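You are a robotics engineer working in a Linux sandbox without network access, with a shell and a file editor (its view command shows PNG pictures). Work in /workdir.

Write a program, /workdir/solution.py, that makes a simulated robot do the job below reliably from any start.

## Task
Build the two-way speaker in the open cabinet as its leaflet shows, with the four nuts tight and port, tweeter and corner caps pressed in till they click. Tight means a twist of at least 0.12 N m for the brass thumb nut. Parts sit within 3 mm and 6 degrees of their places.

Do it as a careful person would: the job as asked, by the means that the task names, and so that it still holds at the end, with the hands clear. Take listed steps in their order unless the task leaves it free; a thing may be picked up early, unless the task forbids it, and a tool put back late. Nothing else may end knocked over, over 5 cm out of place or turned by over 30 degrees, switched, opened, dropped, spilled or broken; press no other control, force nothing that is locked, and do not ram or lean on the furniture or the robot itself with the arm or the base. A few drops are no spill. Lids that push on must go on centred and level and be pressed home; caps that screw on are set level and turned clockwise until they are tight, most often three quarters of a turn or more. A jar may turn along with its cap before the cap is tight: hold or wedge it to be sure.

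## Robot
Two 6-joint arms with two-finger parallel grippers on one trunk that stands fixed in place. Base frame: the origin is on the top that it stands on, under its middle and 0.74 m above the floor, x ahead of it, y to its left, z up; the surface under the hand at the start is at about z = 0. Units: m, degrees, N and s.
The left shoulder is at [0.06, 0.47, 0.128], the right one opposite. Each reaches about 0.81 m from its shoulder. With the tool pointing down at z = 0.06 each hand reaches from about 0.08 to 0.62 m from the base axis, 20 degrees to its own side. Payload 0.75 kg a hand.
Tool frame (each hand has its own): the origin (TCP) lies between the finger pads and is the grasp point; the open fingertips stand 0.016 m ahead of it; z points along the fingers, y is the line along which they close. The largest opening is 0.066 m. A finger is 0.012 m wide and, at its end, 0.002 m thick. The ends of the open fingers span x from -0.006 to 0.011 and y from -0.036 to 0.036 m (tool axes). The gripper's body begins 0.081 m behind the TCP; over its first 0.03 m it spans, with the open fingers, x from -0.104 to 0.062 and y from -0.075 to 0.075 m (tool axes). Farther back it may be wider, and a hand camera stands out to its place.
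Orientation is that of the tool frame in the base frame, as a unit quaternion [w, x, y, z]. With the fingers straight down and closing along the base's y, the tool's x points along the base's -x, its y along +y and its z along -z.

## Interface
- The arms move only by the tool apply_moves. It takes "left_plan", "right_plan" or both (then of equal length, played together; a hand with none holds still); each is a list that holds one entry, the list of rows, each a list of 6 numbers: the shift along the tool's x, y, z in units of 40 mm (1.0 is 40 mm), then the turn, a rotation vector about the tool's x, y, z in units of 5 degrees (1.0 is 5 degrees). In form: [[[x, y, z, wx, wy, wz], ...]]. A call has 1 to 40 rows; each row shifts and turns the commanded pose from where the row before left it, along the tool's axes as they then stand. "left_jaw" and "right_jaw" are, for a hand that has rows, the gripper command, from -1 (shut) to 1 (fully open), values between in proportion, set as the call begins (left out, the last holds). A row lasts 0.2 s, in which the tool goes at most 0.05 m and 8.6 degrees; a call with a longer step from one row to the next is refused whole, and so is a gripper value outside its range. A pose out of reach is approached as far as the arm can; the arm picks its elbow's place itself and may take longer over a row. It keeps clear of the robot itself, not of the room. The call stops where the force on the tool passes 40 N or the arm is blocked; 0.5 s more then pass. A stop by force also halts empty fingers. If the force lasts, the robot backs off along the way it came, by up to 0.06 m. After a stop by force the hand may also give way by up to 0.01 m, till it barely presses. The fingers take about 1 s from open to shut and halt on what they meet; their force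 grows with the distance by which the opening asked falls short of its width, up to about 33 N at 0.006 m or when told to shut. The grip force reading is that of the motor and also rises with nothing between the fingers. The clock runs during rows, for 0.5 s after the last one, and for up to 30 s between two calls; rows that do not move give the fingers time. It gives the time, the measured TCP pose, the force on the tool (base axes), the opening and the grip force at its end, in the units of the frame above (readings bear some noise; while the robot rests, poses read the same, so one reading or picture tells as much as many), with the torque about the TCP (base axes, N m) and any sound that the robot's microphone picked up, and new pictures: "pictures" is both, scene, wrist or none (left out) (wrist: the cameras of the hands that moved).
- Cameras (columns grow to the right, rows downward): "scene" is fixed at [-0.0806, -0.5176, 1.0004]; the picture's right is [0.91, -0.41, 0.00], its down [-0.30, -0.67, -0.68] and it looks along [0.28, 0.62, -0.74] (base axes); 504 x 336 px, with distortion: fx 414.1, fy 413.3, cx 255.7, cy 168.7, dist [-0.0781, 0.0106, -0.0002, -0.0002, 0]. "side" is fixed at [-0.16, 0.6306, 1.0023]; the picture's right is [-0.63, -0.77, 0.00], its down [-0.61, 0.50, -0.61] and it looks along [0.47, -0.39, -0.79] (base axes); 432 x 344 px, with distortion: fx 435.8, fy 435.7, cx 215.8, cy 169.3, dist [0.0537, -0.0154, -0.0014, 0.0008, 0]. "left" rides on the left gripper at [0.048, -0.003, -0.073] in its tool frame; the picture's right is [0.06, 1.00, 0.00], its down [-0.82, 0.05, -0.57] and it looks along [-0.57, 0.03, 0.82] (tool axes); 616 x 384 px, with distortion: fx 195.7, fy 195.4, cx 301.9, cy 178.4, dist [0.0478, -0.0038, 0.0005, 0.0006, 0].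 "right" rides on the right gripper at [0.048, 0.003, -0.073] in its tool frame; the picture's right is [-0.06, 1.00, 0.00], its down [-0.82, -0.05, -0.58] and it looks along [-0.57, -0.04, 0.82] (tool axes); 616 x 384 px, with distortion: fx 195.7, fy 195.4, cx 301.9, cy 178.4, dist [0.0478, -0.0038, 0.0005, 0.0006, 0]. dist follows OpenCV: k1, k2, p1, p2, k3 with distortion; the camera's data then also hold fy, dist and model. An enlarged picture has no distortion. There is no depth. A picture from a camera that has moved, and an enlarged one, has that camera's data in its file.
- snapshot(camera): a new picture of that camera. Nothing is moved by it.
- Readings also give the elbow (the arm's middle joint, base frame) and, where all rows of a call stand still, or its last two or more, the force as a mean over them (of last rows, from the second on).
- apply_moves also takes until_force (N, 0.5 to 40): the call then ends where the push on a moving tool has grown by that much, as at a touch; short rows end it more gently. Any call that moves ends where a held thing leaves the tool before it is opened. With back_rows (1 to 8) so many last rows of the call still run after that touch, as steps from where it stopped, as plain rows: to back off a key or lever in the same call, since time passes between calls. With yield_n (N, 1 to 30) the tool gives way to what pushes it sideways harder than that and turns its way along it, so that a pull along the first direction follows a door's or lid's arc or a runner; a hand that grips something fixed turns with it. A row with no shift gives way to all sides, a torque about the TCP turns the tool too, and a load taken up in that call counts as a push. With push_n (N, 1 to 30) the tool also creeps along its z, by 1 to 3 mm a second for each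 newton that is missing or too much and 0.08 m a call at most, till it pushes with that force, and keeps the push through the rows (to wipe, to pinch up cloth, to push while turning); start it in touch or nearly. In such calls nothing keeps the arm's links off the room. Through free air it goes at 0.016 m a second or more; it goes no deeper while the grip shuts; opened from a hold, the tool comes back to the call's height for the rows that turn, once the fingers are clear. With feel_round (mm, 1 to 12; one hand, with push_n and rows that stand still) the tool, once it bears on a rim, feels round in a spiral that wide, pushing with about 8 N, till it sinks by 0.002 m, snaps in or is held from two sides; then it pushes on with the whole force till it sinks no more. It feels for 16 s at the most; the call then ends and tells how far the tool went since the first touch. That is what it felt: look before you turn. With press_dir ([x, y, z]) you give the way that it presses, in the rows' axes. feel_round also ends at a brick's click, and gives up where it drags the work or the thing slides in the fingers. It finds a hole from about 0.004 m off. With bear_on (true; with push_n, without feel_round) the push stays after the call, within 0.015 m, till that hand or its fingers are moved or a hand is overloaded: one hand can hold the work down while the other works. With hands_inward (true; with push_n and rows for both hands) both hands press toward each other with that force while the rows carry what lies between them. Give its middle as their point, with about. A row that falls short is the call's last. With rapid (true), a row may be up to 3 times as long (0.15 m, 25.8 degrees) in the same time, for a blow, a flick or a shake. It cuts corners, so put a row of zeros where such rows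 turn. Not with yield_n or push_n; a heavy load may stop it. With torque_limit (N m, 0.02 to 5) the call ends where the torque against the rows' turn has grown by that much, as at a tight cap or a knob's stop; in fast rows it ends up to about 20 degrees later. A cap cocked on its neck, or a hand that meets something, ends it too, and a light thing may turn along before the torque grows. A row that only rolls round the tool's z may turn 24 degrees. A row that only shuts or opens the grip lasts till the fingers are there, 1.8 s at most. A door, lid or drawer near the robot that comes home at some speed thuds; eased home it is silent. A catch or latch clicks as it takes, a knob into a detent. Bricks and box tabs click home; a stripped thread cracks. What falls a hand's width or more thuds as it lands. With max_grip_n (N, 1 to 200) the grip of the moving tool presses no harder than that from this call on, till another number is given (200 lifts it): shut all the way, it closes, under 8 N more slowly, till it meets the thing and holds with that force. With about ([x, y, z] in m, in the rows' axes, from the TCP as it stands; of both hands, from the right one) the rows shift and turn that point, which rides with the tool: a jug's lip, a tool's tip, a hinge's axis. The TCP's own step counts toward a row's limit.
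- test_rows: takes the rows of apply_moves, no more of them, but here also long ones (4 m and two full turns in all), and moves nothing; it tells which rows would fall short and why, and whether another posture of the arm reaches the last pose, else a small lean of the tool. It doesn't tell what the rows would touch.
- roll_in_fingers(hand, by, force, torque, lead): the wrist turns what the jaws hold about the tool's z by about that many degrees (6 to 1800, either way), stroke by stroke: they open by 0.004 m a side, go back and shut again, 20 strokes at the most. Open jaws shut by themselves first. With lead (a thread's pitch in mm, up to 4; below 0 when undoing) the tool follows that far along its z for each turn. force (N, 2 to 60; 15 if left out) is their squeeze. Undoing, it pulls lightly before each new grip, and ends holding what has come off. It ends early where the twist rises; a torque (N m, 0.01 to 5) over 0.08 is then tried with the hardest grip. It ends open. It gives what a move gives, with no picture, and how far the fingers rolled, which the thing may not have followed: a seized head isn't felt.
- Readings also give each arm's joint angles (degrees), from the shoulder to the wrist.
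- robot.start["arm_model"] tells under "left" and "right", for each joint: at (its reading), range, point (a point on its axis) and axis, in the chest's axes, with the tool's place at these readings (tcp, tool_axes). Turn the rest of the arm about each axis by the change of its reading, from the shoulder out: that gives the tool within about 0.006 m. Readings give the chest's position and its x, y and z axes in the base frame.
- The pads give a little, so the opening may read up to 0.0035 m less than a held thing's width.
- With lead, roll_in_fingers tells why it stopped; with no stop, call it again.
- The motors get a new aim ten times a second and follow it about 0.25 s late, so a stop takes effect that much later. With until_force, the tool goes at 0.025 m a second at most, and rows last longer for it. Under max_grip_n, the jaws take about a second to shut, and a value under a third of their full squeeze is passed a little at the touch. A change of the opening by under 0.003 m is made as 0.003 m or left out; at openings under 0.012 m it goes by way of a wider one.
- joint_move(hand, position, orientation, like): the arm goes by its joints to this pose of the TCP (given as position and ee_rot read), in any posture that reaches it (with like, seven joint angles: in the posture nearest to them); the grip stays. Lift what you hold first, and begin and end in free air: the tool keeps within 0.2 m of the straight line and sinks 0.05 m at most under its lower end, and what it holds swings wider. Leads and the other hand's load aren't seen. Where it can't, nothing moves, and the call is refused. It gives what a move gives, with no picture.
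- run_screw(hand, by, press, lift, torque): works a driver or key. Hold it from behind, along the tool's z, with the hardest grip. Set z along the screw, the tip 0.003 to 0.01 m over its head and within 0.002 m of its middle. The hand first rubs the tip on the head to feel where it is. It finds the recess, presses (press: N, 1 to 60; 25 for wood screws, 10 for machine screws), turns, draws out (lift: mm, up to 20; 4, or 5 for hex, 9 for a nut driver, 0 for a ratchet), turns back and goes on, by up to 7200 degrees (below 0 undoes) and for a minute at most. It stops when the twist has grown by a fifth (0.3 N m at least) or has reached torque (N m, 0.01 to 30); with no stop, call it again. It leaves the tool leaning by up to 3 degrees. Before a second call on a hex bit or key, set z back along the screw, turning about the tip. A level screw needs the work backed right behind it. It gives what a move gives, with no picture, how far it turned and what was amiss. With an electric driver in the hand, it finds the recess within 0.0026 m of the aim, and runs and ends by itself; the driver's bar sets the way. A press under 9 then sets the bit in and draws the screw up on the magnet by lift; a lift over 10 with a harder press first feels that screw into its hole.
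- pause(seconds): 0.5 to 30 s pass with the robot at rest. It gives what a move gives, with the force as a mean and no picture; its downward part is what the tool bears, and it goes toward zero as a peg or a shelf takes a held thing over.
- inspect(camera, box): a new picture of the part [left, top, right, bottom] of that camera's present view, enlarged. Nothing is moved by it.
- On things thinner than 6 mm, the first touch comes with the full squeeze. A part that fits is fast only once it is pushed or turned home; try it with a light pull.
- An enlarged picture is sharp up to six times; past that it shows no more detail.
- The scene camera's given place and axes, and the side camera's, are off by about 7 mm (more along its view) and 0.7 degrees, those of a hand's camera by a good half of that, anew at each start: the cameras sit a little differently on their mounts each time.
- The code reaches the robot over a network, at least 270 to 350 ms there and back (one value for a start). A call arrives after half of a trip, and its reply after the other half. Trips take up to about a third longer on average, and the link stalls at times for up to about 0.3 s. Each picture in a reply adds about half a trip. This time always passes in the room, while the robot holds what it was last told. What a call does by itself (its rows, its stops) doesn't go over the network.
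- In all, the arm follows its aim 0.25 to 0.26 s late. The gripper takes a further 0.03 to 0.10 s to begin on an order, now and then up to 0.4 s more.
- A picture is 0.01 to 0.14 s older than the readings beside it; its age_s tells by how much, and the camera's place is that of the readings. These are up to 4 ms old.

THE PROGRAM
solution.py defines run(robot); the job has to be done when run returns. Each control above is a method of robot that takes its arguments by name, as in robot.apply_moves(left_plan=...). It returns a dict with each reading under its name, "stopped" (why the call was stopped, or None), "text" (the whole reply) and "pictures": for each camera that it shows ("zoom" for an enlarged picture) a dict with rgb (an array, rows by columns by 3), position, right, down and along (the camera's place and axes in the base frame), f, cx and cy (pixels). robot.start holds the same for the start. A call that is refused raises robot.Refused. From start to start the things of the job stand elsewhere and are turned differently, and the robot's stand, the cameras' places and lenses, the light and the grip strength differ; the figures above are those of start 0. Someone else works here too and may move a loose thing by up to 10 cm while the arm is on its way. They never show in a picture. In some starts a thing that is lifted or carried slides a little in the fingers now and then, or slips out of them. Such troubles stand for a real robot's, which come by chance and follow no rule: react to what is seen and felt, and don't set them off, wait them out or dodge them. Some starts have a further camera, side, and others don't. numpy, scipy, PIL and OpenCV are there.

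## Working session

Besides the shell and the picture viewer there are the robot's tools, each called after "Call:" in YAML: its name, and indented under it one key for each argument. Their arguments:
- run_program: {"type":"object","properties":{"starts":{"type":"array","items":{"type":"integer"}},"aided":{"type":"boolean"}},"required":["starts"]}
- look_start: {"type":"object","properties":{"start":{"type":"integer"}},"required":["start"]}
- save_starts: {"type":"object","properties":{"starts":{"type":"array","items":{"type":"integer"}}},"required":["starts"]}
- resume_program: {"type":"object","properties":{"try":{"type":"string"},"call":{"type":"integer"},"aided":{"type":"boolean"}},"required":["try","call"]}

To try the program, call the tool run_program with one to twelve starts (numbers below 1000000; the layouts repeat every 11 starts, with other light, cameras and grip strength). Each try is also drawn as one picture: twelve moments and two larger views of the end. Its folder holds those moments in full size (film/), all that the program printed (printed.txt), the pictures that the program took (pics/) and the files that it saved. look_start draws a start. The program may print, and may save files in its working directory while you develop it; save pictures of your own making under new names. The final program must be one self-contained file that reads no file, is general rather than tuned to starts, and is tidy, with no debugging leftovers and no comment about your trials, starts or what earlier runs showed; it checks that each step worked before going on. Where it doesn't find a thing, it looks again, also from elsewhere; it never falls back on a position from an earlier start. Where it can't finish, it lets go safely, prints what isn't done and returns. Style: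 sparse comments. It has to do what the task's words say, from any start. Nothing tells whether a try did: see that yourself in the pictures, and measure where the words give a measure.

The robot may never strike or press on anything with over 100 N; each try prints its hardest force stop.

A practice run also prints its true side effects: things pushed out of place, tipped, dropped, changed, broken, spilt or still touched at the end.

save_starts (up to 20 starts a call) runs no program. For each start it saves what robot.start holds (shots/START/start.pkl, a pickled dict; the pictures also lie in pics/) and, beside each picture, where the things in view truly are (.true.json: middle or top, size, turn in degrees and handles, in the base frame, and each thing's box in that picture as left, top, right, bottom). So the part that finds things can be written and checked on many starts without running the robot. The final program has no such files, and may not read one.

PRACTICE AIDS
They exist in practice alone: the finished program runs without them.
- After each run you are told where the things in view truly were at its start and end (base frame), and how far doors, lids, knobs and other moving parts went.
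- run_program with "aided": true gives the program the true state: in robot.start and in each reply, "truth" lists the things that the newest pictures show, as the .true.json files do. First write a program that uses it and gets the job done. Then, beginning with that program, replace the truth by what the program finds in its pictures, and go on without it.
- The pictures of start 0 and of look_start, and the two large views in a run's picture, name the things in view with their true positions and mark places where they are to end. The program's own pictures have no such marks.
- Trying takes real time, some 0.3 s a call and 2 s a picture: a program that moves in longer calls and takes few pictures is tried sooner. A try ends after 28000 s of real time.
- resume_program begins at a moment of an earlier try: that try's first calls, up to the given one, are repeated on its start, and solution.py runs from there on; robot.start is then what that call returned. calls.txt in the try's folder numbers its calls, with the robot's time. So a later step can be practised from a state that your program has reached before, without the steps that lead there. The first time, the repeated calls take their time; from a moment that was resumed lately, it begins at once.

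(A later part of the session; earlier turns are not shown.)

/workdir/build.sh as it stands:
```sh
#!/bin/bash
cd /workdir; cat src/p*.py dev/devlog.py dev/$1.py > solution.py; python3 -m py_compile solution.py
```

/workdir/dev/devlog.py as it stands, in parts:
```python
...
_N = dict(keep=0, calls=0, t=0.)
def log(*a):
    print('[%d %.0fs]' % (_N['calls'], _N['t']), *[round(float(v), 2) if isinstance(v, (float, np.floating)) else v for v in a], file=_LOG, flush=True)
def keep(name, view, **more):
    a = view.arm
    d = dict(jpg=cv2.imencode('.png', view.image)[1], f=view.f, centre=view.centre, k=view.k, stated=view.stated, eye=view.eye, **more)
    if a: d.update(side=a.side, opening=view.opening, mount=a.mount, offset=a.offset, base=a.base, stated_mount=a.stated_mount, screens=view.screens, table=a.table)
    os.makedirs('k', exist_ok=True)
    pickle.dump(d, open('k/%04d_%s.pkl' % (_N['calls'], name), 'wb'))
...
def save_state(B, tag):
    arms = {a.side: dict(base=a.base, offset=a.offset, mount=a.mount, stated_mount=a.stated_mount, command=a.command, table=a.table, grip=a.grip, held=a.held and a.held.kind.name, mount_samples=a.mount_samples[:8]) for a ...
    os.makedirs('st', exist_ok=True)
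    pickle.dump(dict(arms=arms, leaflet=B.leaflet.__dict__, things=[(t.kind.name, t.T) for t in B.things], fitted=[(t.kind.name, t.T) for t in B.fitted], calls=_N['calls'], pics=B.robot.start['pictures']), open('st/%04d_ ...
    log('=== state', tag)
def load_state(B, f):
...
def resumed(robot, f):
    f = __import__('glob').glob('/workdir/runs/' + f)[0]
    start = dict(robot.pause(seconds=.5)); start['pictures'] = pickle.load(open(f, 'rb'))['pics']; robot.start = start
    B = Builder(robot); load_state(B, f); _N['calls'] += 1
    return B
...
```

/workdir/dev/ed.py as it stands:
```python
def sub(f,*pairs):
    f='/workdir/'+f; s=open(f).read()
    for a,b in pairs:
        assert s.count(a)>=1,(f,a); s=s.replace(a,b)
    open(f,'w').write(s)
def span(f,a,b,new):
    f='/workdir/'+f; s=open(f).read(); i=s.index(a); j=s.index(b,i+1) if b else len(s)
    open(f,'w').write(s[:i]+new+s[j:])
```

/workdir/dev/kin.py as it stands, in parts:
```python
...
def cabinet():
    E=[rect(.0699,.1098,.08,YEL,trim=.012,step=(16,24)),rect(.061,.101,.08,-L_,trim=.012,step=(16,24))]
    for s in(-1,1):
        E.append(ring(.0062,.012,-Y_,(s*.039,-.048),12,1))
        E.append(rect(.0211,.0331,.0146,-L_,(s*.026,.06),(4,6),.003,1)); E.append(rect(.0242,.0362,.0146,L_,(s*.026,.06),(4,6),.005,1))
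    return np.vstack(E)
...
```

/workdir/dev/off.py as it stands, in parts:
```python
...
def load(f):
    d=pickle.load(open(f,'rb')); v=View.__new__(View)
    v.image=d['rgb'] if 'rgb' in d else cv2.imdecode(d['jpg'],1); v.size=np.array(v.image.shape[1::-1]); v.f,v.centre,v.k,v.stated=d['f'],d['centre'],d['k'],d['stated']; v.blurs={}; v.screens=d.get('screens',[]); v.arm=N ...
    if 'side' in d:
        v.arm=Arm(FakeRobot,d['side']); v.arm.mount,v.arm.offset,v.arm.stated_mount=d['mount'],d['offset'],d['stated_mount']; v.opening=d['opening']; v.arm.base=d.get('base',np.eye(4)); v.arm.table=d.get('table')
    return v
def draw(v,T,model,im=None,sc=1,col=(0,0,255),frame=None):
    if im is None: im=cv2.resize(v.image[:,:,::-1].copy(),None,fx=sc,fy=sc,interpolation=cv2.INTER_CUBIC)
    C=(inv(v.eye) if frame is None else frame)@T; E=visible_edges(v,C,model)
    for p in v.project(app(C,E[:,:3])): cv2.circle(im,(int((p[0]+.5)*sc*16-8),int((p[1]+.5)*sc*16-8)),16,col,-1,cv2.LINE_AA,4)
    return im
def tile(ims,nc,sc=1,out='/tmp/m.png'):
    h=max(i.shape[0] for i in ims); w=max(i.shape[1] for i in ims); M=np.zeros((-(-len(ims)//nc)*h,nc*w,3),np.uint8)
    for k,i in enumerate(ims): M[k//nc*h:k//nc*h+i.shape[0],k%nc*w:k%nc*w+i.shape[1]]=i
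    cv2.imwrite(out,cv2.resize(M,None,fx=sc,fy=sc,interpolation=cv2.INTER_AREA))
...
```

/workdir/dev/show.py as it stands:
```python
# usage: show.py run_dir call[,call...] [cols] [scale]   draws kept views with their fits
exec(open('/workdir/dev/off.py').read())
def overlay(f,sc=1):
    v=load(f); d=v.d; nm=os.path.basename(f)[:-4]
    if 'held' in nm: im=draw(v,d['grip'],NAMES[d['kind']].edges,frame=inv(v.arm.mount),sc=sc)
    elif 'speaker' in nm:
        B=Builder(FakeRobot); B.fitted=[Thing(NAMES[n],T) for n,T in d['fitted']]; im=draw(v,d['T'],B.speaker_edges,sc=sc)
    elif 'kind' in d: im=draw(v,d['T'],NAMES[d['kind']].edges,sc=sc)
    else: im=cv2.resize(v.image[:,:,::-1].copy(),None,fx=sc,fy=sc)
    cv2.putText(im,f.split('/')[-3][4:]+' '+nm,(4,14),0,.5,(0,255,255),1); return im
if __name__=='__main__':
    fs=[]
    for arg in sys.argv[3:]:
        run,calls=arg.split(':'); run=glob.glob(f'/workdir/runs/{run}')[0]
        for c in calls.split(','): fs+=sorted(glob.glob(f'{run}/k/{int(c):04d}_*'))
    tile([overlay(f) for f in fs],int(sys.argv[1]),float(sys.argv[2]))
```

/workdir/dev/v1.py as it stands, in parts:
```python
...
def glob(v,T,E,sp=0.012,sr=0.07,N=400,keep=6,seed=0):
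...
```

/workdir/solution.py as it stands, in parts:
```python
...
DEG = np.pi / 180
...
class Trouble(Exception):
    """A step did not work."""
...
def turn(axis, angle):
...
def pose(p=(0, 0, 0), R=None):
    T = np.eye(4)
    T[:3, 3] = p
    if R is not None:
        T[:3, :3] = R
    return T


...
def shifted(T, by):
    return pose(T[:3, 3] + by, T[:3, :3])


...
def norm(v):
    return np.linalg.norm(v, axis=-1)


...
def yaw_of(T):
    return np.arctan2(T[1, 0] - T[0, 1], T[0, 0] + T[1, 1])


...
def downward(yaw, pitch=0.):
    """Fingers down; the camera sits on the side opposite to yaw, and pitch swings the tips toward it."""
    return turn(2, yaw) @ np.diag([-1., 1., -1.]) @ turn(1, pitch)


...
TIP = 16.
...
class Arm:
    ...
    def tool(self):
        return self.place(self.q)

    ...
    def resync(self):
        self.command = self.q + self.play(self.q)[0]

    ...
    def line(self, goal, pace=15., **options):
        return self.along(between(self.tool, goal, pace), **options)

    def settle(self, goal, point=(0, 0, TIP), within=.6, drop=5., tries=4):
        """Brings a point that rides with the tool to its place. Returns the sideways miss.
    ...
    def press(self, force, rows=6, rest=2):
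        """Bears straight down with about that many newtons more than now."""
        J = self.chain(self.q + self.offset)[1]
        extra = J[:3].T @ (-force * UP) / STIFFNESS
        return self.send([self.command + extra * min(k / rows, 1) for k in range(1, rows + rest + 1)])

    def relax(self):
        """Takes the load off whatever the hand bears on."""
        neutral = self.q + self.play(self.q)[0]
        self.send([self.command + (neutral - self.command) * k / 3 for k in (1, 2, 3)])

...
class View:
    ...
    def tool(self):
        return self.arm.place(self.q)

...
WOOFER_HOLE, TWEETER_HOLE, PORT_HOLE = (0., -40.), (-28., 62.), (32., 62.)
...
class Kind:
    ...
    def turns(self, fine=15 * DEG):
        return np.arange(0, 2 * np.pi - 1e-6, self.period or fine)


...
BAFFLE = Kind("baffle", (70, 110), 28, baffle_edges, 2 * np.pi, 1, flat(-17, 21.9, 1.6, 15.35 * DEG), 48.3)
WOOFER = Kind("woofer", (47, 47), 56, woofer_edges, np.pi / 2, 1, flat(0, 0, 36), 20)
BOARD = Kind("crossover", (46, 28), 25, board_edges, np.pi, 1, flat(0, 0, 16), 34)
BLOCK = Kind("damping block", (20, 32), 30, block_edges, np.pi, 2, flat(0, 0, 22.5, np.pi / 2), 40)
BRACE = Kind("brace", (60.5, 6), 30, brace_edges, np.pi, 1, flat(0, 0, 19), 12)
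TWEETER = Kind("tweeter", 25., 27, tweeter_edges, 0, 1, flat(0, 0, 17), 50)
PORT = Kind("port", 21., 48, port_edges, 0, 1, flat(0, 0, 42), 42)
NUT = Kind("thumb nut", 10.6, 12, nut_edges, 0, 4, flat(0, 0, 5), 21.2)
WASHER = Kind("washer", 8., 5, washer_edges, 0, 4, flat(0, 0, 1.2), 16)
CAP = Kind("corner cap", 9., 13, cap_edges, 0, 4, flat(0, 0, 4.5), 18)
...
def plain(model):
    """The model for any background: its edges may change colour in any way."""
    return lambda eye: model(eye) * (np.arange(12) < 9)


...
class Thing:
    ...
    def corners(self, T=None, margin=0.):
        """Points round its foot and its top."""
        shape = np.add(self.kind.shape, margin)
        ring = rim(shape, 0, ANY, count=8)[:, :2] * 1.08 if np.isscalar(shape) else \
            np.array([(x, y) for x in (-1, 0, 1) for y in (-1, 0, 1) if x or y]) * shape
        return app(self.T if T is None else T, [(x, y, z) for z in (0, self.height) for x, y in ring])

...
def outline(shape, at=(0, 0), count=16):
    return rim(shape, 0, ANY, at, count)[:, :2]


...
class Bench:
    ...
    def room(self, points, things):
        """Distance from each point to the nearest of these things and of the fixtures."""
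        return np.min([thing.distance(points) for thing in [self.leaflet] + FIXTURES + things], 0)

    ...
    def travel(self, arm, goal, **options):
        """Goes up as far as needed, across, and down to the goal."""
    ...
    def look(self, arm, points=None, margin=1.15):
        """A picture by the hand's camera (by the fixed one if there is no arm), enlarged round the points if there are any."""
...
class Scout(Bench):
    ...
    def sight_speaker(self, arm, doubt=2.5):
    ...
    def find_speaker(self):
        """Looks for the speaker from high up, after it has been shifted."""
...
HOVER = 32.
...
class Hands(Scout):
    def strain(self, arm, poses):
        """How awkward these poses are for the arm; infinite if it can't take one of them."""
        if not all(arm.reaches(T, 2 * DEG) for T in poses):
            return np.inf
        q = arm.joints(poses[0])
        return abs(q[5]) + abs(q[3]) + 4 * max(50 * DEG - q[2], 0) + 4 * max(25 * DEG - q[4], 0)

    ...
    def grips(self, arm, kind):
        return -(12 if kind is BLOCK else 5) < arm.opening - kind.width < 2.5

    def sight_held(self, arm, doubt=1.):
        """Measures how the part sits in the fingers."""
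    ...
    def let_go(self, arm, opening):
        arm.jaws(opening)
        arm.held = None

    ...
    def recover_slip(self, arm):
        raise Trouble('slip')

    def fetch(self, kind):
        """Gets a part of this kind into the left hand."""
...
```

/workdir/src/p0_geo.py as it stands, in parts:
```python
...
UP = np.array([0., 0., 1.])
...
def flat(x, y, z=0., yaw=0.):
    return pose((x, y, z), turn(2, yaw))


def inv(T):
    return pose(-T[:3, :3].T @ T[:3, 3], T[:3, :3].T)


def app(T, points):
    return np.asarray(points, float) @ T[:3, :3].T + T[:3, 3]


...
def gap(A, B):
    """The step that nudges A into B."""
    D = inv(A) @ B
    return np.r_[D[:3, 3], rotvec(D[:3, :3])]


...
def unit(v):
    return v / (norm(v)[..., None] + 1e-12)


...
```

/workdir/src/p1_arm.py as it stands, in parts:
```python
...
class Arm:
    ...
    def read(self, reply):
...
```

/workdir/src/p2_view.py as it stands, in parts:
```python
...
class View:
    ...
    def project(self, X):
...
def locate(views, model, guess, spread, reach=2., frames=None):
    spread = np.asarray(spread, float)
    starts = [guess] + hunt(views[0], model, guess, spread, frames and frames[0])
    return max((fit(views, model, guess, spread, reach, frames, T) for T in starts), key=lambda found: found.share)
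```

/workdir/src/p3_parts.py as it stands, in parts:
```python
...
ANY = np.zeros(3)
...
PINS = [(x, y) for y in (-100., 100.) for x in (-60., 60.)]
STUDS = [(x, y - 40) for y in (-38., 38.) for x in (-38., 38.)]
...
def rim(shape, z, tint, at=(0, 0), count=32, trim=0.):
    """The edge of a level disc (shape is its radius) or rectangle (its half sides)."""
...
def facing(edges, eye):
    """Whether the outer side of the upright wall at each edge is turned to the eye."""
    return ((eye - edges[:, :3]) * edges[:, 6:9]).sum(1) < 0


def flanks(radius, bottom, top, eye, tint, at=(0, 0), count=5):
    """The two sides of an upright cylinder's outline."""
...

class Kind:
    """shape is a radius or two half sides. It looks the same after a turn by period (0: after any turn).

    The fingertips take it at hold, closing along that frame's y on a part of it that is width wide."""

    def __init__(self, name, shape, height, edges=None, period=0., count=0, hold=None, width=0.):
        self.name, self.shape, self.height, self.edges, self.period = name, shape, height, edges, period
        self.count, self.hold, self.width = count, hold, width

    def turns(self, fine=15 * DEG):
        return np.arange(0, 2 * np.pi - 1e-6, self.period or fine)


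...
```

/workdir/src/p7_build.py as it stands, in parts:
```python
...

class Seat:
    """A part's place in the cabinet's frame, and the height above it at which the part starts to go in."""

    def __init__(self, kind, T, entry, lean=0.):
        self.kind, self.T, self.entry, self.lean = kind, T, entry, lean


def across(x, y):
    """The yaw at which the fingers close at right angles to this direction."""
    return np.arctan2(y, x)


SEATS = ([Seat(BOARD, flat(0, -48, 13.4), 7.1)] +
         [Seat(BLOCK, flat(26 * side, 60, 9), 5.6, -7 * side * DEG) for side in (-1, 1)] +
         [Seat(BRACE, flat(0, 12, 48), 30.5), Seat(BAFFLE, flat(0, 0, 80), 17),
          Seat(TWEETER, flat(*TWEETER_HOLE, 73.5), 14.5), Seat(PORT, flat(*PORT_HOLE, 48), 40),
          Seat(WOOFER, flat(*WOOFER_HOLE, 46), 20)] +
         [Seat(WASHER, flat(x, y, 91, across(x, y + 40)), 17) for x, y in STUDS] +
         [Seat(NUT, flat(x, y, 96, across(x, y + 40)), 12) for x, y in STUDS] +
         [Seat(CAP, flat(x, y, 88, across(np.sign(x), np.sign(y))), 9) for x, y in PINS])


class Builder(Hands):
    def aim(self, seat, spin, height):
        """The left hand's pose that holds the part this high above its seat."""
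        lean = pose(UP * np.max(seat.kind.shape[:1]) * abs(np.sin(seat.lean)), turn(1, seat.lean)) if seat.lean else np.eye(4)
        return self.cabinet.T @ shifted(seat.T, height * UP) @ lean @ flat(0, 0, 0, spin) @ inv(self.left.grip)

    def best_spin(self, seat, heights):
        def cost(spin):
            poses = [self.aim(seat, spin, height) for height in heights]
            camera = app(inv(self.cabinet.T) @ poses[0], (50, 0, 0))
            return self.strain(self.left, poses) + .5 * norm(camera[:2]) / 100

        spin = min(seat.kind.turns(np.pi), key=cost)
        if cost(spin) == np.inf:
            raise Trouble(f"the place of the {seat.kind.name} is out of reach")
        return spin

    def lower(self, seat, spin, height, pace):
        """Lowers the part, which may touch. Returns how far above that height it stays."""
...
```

View /tmp/m.png

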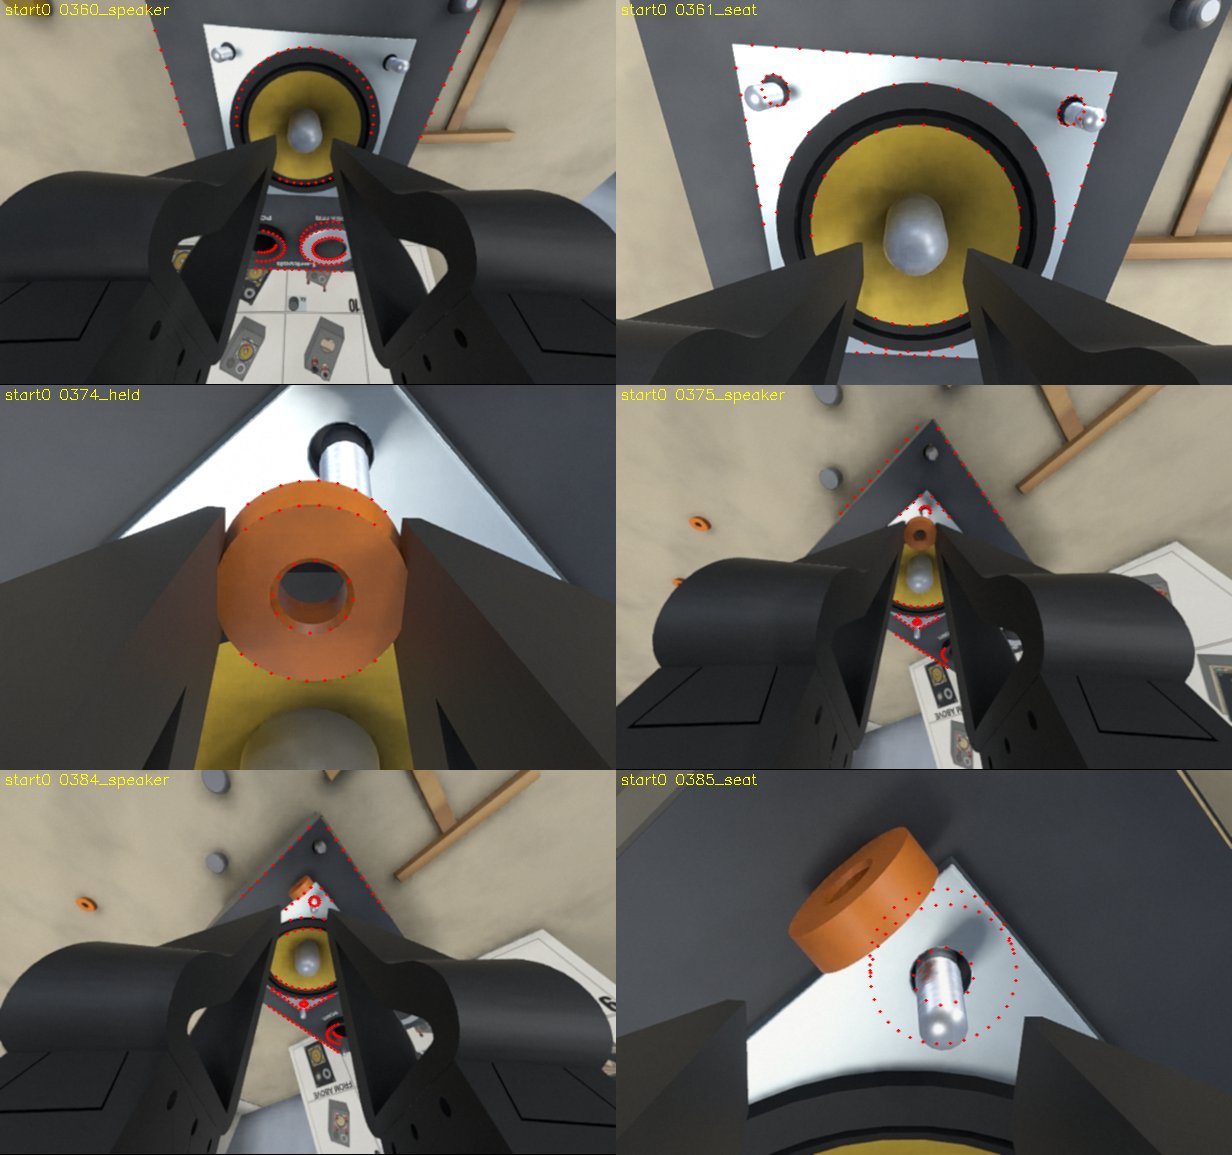

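```bash
cd /workdir && grep -h "  settle " runs/017_start0/log.txt runs/015_start0/log.txt runs/016_start0/log.txt| cut -c1-170; python3 dev/show.py 3 .8 017_start0:402,417,430,445,493,505,511,332,314
```

```text
[307 577s]   settle [ 0.46 -0.42 -0.01] [ 0.04  0.03 -0.05 -0.07  0.21 -0.  ] [57.21 44.94 52.89  0.32 80.8  -5.16]
[321 597s]   settle [ 0.3   0.41 -0.96] [ 0.06  0.03 -0.23  0.02  0.29  0.04] [ 28.5   13.38  87.73   0.24  77.32 -65.39]
[339 629s]   settle [ 0.22 -0.76  0.07] [-0.04 -0.15  0.25 -0.02 -0.16  0.07] [46.15 23.77 91.3   0.37 63.29 39.1 ]
[353 648s]   settle [-0.39 -0.22 -0.53] [-0.11 -0.02 -0.08  0.06  0.07 -0.11] [ 30.91  -3.73 115.48   0.31  66.74  27.42]
[368 673s]   settle [0.56 0.25 0.12] [-0.23  0.05 -0.04  0.66  0.04 -0.39] [ 68.52   6.34 126.15   1.    45.98   6.1 ]
[378 689s]   settle [ 0.2  -0.07  0.61] [ 0.02 -0.09  0.21 -0.01 -0.25 -0.14] [ 28.56 -14.22 125.17   0.39  67.29 -19.72]
[396 721s]   settle [0.78 0.36 0.15] [ 0.11 -0.01  0.05  0.   -0.12 -0.08] [75.7  24.09 98.38  0.34 55.88 -1.78]
[406 737s]   settle [0.9  0.13 0.99] [ 0.09 -0.    0.21  0.06 -0.15 -0.06] [ 41.19  -6.   117.1    0.29  67.32 -96.91]
[409 742s]   settle [-0.22  0.96 -1.53] [-0.12 -0.16 -0.14  0.35  0.02 -0.55] [ 40.99  -6.16 116.75   0.58  67.49 -97.4 ]
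[424 767s]   settle [-0.05 -0.4   0.73] [ 0.04  0.21 -0.21 -0.14  0.32 -0.18] [76.32 31.07 86.39  0.21 61.29 -1.19]
[434 784s]   settle [-0.8  -1.19  0.34] [-0.11 -0.05  0.12 -0.21 -0.26  0.34] [ 21.26  -0.64 110.71  -0.02  68.32  63.64]
[437 789s]   settle [-0.66 -0.38 -0.74] [ 0.13 -0.15  0.03 -0.38 -0.15  0.32] [ 21.5   -0.74 110.61  -0.18  68.43  63.62]
[452 815s]   settle [ 0.74 -0.64  0.53] [ 0.07 -0.52  1.13 -0.08 -0.64  0.15] [ 68.29  59.9   32.2    0.28  86.3  111.03]
[462 832s]   settle [0.67 0.16 0.49] [ 0.03 -0.08  0.2   0.09 -0.15 -0.01] [ 32.96   5.49 103.1    0.52  69.64 -15.07]
[469 842s]   settle [ 0.97 -0.45 -0.6 ] [ 0.19 -0.04 -0.06 -0.31  0.37  0.24] [ 33.39   5.7  102.71  -0.31  70.29 -14.37]
[472 846s]   settle [-0.25 -0.88 -0.81] [-0.12 -0.06 -0.08 -0.02  0.19 -0.3 ] [ 33.07   5.68 102.69  -0.02  70.11 -14.91]
[487 870s]   settle [-0.61 -0.73 -0.17] [-0.09  0.12 -0.23 -0.07  0.43 -0.09] [ 59.62  22.08 100.87   0.31  55.78  -2.68]
[497 886s]   settle [-0.04 -0.56  0.25] [ 0.06  0.09 -0.03 -0.22  0.1   0.2 ] [ 27.46 -13.32 123.28   0.61  68.99 -20.58]
[306 577s]   settle [-0.23  1.1  -1.41] [ 0.01  0.07 -0.4   0.09  0.17 -0.2 ] [57.17 44.98 52.5   0.48 80.8  -5.37]
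[309 581s]   settle [-0.14  0.83 -1.47] [ 0.   -0.31  0.29  0.08 -0.43 -0.3 ] [57.16 44.6  53.2   0.48 80.2  -5.47]
[323 601s]   settle [ 0.85  0.08 -0.48] [-0.03  0.04 -0.15  0.16  0.33  0.09] [ 28.39  13.31  87.71   0.8   77.41 -65.69]
[326 606s]   settle [-0.26  0.66 -0.82] [-0.04 -0.18  0.1   0.17 -0.22  0.18] [ 28.38  13.08  87.96   0.81  76.86 -65.6 ]
[344 642s]   settle [0.54 0.18 0.67] [ 0.07  0.04  0.08 -0.   -0.07  0.18] [46.24 23.95 91.09  0.39 63.42 39.2 ]
```

View /tmp/m.png

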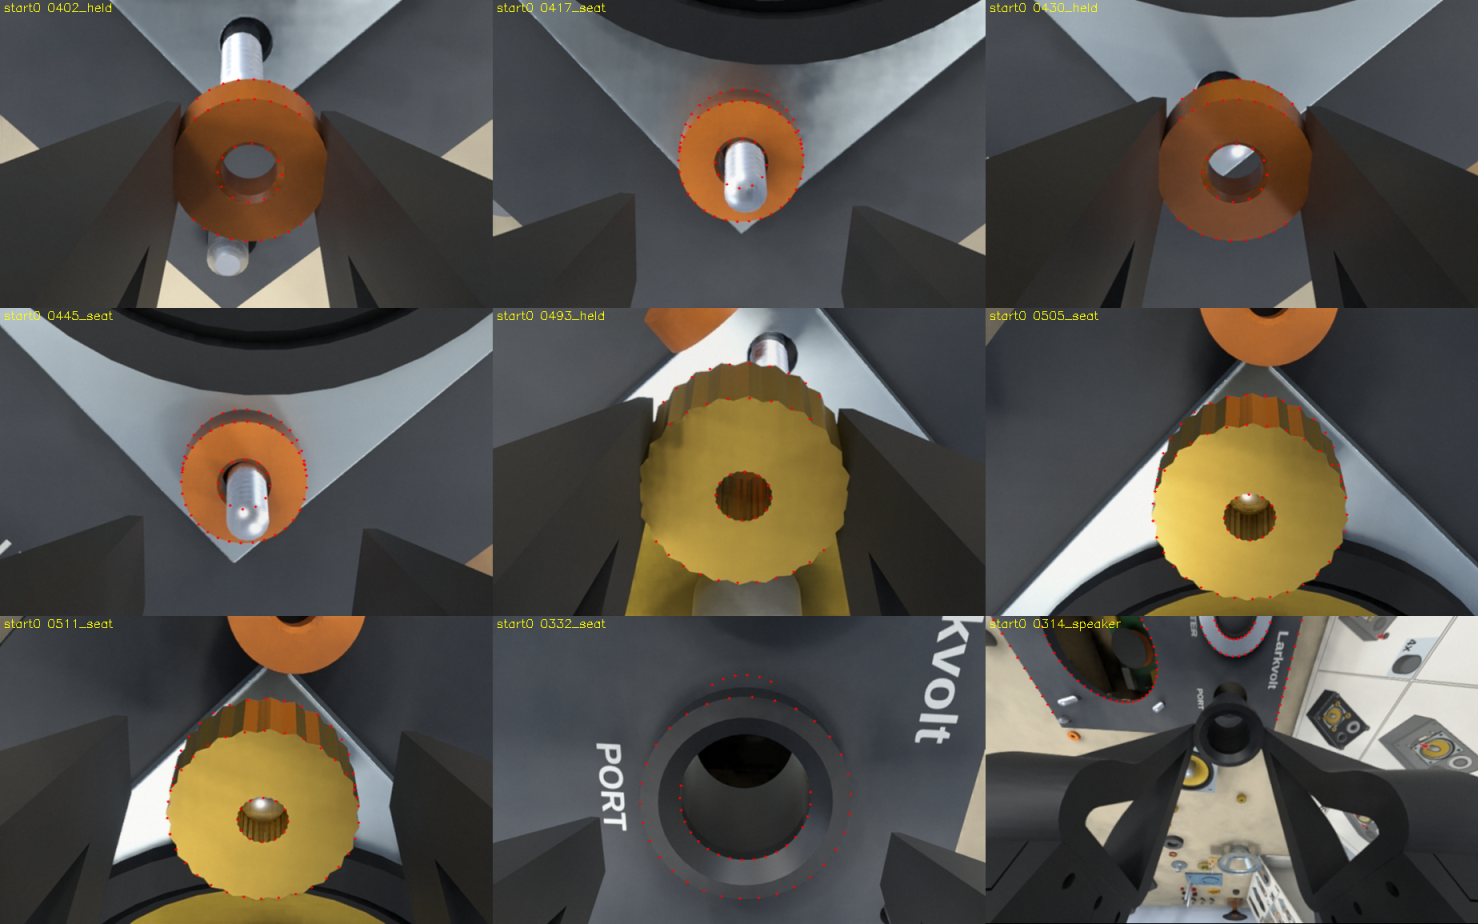

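```bash
cd /workdir && python3 - <<'E'
exec(open('dev/ed.py').read())
sub('src/p3_parts.py',('''class Kind:''','''def stud_edges(eye):
    centre, angles = UP * 105.5, np.linspace(-1.3, 1.3, 14)[:, None]
    side = unit(np.cross(UP, eye))
    out = np.cos(angles) * unit(np.cross(eye - centre, side)) + np.sin(angles) * side
    tip = np.c_[centre + 2.5 * out, unit(np.cross(eye - centre, out)), -out, np.zeros((14, 3))]
    return np.vstack([tip] + [flanks(2.5, z, z + 2.8, eye, ANY, count=3) for z in (97, 99.8, 102.6)])


def pin_edges(eye):
    shoulder = rim(3., 94.8, ANY, count=20)
    return np.vstack([rim(1.7, 97, ANY, count=16), shoulder[~facing(shoulder, eye)], flanks(3., 89, 94.8, eye, ANY)])


class Kind:'''))
E
cat > /tmp/t.py <<'E'
exec(open('/workdir/dev/off.py').read())
ims=[]
def crop(v,T,model,z):
    p=v.project(app(inv(v.eye)@T,[(0,0,z)]))[0]; sc=3
    im=draw(v,T,model,sc=sc); x,y=(p*sc).astype(int); im=cv2.copyMakeBorder(im,150,150,150,150,0); return im[y:y+300,x:x+300]
for run,call,kind,xy in [('017',385,'s',STUDS[0]),('017',417,'s',STUDS[1]),('017',445,'s',STUDS[2]),('017',480,'s',STUDS[3]),('017',361,'s',STUDS[0]),('017',361,'p',PINS[0]),('015',299,'p',PINS[2]),('016',338,'p',PINS[3])]:
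    v=load(glob.glob(f'/workdir/runs/{run}_start0/k/{call:04d}_*')[0]); cab=v.d['cab']; m=stud_edges if kind=='s' else pin_edges
    G=cab@flat(*xy)
    f=locate([v],m,G,[1,1,.05,.0002,.0002,.001],1.)
    print(call,kind,round(f.share,2),f.count,gap(G,f.T)[:3], (inv(G)@v.d['T'])[:3,3])
    if f.count: ims.append(crop(v,f.T,m,101 if kind=='s' else 94))
tile(ims,4)
E
python3 /tmp/t.py
```

```text
385 s 0.97 31 [0.09 1.13 0.  ] [-1.1   0.28 90.93]
417 s 1.0 32 [0.01 0.84 0.  ] [-0.49  0.61 91.92]
445 s 1.0 32 [-0.64  1.2   0.  ] [ 0.19  0.93 91.43]
480 s 1.0 32 [-0.42  1.67  0.  ] [-0.45  0.83 92.13]
361 s 0.97 31 [-0.46  2.49 -0.  ] [38.01 39.6  46.29]
361 p 0.0 0 [0. 0. 0.] [60.01 61.6  46.29]
299 p 0.92 34 [-0.39  0.91  0.  ] [ 31.85 -37.8   73.32]
338 p 0.0 0 [0. 0. 0.] [-27.94 -37.74  49.69]
```

View /tmp/m.png

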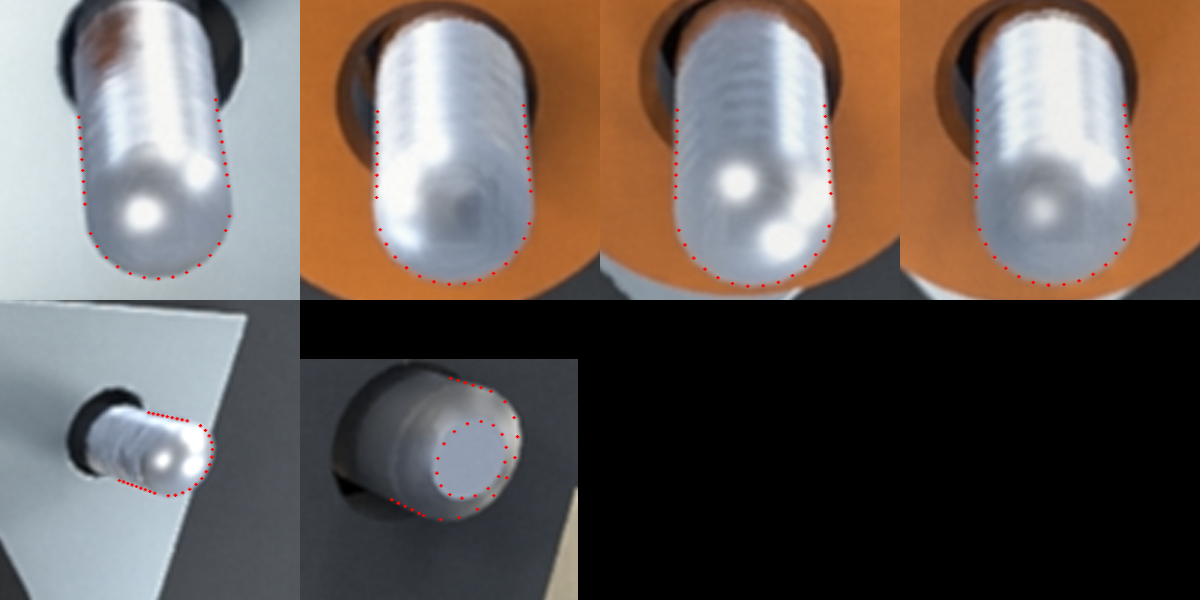

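```bash
cd /workdir && python3 - <<'E'
exec(open('dev/ed.py').read())
span('src/p7_build.py','class Seat:',None,'''class Seat:
    """A part's place in the cabinet's frame, and the height above it at which the part starts to go in."""

    def __init__(self, kind, T, entry, lean=0., post=None):
        self.kind, self.T, self.entry, self.lean, self.post = kind, T, entry, lean, post


def on_posts(kind, z, entry, places, post):
    """The fingers close square to the diagonal, where they have room."""
    middle = np.mean(places, 0)
    return [Seat(kind, flat(x, y, z, np.arctan2(np.sign(y - middle[1]), np.sign(x - middle[0]))), entry, post=post)
            for x, y in places]


SEATS = ([Seat(BOARD, flat(0, -48, 13.4), 7.1)] +
         [Seat(BLOCK, flat(26 * side, 60, 9), 5.6, -7 * side * DEG) for side in (-1, 1)] +
         [Seat(BRACE, flat(0, 12, 48), 30.5), Seat(BAFFLE, flat(0, 0, 80), 17),
          Seat(TWEETER, flat(*TWEETER_HOLE, 73.5), 14.5), Seat(PORT, flat(*PORT_HOLE, 48.5), 39.5),
          Seat(WOOFER, flat(*WOOFER_HOLE, 46), 20)] +
         on_posts(WASHER, 91.5, 16.5, STUDS, stud_edges) + on_posts(NUT, 96.5, 11.5, STUDS, stud_edges) +
         on_posts(CAP, 88, 9, PINS, pin_edges))


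class Builder(Hands):
    def aim(self, seat, spin, height):
        """The left hand's pose that holds the part this high above its seat."""
        lean = pose(UP * BLOCK.shape[0] * abs(np.sin(seat.lean)), turn(1, seat.lean))
        return self.cabinet.T @ shifted(seat.T, height * UP) @ lean @ flat(0, 0, 0, spin) @ inv(self.left.grip)

    def best_spin(self, seat, heights):
        def cost(spin):
            poses = [self.aim(seat, spin, height) for height in heights]
            camera = app(inv(self.cabinet.T) @ poses[0], (50, 0, 0))
            return self.strain(self.left, poses) + .5 * norm(camera[:2]) / 100

        spin = min(seat.kind.turns(np.pi), key=cost)
        if cost(spin) == np.inf:
            raise Trouble(f"the place of the {seat.kind.name} is out of reach")
        return spin

    def lower(self, seat, spin, height, pace):
        """Lowers the part, which may touch. Returns how far above that height it stays."""
        arm, goal = self.left, self.aim(seat, spin, height)
        arm.line(goal, pace, rest=1, free=False)
        miss = (inv(self.cabinet.T) @ arm.tool @ arm.grip - inv(self.cabinet.T) @ goal @ arm.grip)[:3, 3]
        log('lower', height, miss, arm.reply['left_ft_force'], arm.opening)
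        return miss[2]

    def sight_post(self, seat):
        """Takes the aim from the stud or pin itself."""
        arm, foot = self.left, self.cabinet.T @ flat(*seat.T[:2, 3])
        view = self.look(arm, app(foot, [(x, y, z) for x, y in outline(8.) for z in (90, 108)]))
        view.screens = [arm.held.corners(arm.grip)] if arm.held else []
        found = locate([view], seat.post, foot, [1.2, 1.2, .05, 2e-4, 2e-4, 1e-3], 1)
        keep('post', view, T=found.T, post=seat.post.__name__)
        log('post', found.share, found.count, gap(foot, found.T)[:3])
        if found.share > .7 and found.count > 15:
            self.cabinet.T = shifted(self.cabinet.T, found.T[:3, 3] - foot[:3, 3])
            return True
        return False

    def line_up(self, seat):
        """Looks at the part in the hand and at the speaker under it."""
        arm = self.left
        if not (self.grips(arm, arm.held.kind) and self.sight_held(arm)):
            self.recover_slip(arm)
            return False
        if arm.held.kind in (BAFFLE, WOOFER):
            keep('scene', self.look(None, self.cabinet.corners(margin=25), 1), cab=self.cabinet.T, fitted=[(t.kind.name, t.T) for t in self.fitted])
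        elif not self.sight_speaker(arm):
            self.find_speaker()
            return False
        if seat.post:
            self.sight_post(seat)
        return True

    def offer(self, seat):
        """Brings the held part over its seat and starts it in. Returns its spin, or None."""
        arm = self.left
        above = max(self.cabinet.height + 10 - seat.T[2, 3], seat.entry + (32 if seat.post else 10))
        spin = self.best_spin(seat, (0, above))
        self.travel(arm, self.aim(seat, spin, above))
        if not self.line_up(seat):
            return None
        if above > seat.entry + 25:
            arm.line(self.aim(seat, spin, above - 4), 4)
            arm.line(self.aim(seat, spin, seat.entry + 10), 9, rest=1)
            if not seat.post and not self.line_up(seat):
                return None
        for attempt in range(4):
            miss = arm.settle(self.aim(seat, spin, seat.entry + 1), arm.grip[:3, 3], .8, 5, 2)
            log('settled', miss)
            if self.lower(seat, spin, seat.entry - 5, 1.) < 2.5:
                return spin
            arm.line(self.aim(seat, spin, seat.entry + 4), 3, rest=1)
            if not self.line_up(seat):
                return None
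        raise Trouble(f"the {seat.kind.name} would not go in")

    def sink(self, seat, spin):
        """Lowers a part that has started in. Returns how far above its seat it stays."""
        height, lag, end = seat.entry - 5, 0, 2 if seat.kind is NUT else -1
        while height > end and lag < 4.5:
            height = max(height - 12, end)
            lag = self.lower(seat, spin, height, 2.5)
        return height + lag

    def press_home(self):
        """Presses harder and harder till there is a click."""
        arm = self.left
        for step in range(8):
            if "snap" in arm.sounds or "click" in arm.sounds or arm.press(5, 3, 1):
                break
            log('press', app(inv(self.cabinet.T), (arm.tool @ arm.grip)[:3, 3]), arm.reply['left_ft_force'], arm.opening)
        return "snap" in arm.sounds or "click" in arm.sounds

    def inspect_seat(self, seat, spin):
        """Where the part has come to lie, in the cabinet's frame."""
        arm = self.left
        if not self.sight_speaker(arm):
            return None
        guess = seat.T @ flat(0, 0, 0, spin)
        view = self.look(arm, Thing(seat.kind, self.cabinet.T @ guess).corners(margin=5), 1)
        found = locate([view], plain(seat.kind.edges), self.cabinet.T @ guess, [1.5, 1.5, 3, .04, .04, .03 if seat.kind.period else .001])
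        T = inv(self.cabinet.T) @ found.T
        keep('seat', view, T=found.T, kind=seat.kind.name, cab=self.cabinet.T)
        log('seat', seat.kind.name, found.share, found.count, gap(guess, T)[:3], gap(guess, T)[3:] / DEG)
        return T
''')
sub('dev/devlog.py',("'[%d %.0fs]' % (_N['calls'], _N['t'])","'[%d %.0fs]' % (_N['calls'], _N['t'])"),("    log('=== state', tag)","    log('=== state', tag, 'wall', round(time.time() - _T0))"))
sub('dev/show.py',("    elif 'kind' in d:","    elif 'post' in d: im=draw(v,d['T'],globals()[d['post']],sc=sc)\n    elif 'kind' in d:"))
E
cat > dev/e9.py <<'E'
def main(robot):
    B=resumed(robot,'017_start0/st/0480*'); a=B.left
    for t,s in zip(B.fitted,SEATS): t.T=s.T
    for seat in (SEATS[13],SEATS[17],SEATS[19]):
        B.fetch(seat.kind)
        a.sounds=''
        spin=B.offer(seat)
        B.sight_held(a)
        log('sunk',B.sink(seat,spin))
        B.fitted.append(Thing(seat.kind,seat.T))
        if seat.kind is NUT:
            save_state(B,'nutdown'); a.held=None
            for k,by in enumerate((180,1800,720)):
                r=robot.roll_in_fingers(hand='left',by=by,force=20,lead=1.,torque=.22); a.read(r); a.resync(); log([l for l in r['text'].split('\n') if not l.startswith(('left','right','chest','time'))]); log((inv(B.cabinet.T)@a.tool@a.grip-seat.T)[:3,3],a.q/DEG,a.opening)
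                T=B.inspect_seat(seat,0)
                save_state(B,'roll')
                if k<2:
                    G=B.cabinet.T@flat(*T[:3,3],yaw_of(seat.T)+spin)@pose((0,0,5+TIP),downward(0)); log(gap(a.tool,G))
                    a.settle(G,tries=2)
        else:
            log('click',B.press_home())
            a.relax()
            B.let_go(a,min(a.opening+8,66))
        a.line(shifted(a.tool,UP*HOVER),8,rest=1)
        T=B.inspect_seat(seat,spin); save_state(B,seat.kind.name.split()[-1])
E
./build.sh e9 && python3 -c "import ast;ast.parse(open('solution.py').read())"
```

```text
(no output)
```

Call:
resume_program:
  try: "runs/017_start0"
  call: 480

```text
start 0: the program ran to its end; ended at 1143 s after 124 calls; force stops 1, the hardest at 40 N; side effects: none; picture: runs/018_start0/film.png
truly, at the start (base frame, m): open speaker cabinet middle [0.378, 0.306, 0.049], turned -92.0 degrees; crossover board middle [0.084, 0.141, 0.013], turned 17.0 degrees; wooden brace middle [0.478, 0.625, 0.015], turned -180.0 degrees; damping block middle [0.257, 0.179, 0.015], turned 60.0 degrees; damping block middle [0.483, 0.115, 0.015], turned -120.0 degrees; speaker baffle middle [0.395, 0.513, 0.022], turned -92.0 degrees; square woofer middle [0.373, 0.147, 0.028], turned -95.0 degrees; orange washer middle [0.178, 0.181, 0.003], turned -175.0 degrees; orange washer middle [0.283, -0.08, 0.003], turned -157.0 degrees; orange washer middle [0.177, 0.016, 0.003], turned -62.0 degrees; orange washer middle [0.168, 0.132, 0.003], turned 95.0 degrees; port tube middle [0.363, 0.009, 0.024], turned 180.0 degrees; dome tweeter middle [0.344, -0.078, 0.014], turned 179.0 degrees; brass thumb nut middle [0.312, -0.002, 0.006], turned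 174.0 degrees; grey corner cap middle [0.203, 0.334, 0.007], turned -37.0 degrees; brass thumb nut middle [0.226, 0.079, 0.006], turned -62.0 degrees
truly, at the end (base frame, m): open speaker cabinet middle [0.381, 0.307, 0.049], turned -91.0 degrees; damping block middle [0.441, 0.28, 0.024], turned -90.0 degrees; speaker baffle middle [0.381, 0.307, 0.094], turned -91.0 degrees; square woofer middle [0.341, 0.307, 0.075], turned -91.0 degrees; orange washer middle [0.29, 0.347, 0.097], turned -93.0 degrees; orange washer middle [0.378, 0.269, 0.095], turned 114.0 degrees; orange washer middle [0.379, 0.345, 0.095], turned 59.0 degrees; orange washer middle [0.302, 0.27, 0.095], turned 35.0 degrees; port tube middle [0.442, 0.274, 0.073], turned 149.0 degrees; dome tweeter middle [0.443, 0.334, 0.089], turned -137.0 degrees; brass thumb nut middle [0.312, -0.002, 0.006], turned 174.0 degrees; grey corner cap middle [0.203, 0.334, 0.007], turned -37.0 degrees; brass thumb nut middle [0.226, 0.079, 0.006], turned -62.0 degrees; grey corner cap middle [0.238, 0.281, 0.007], turned -145.0 degrees; brass thumb nut middle [0.302, 0.27, 0.107], turned 153.0 degrees; grey corner cap middle [0.48, 0.245, 0.096], turned -13.0 degrees
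```

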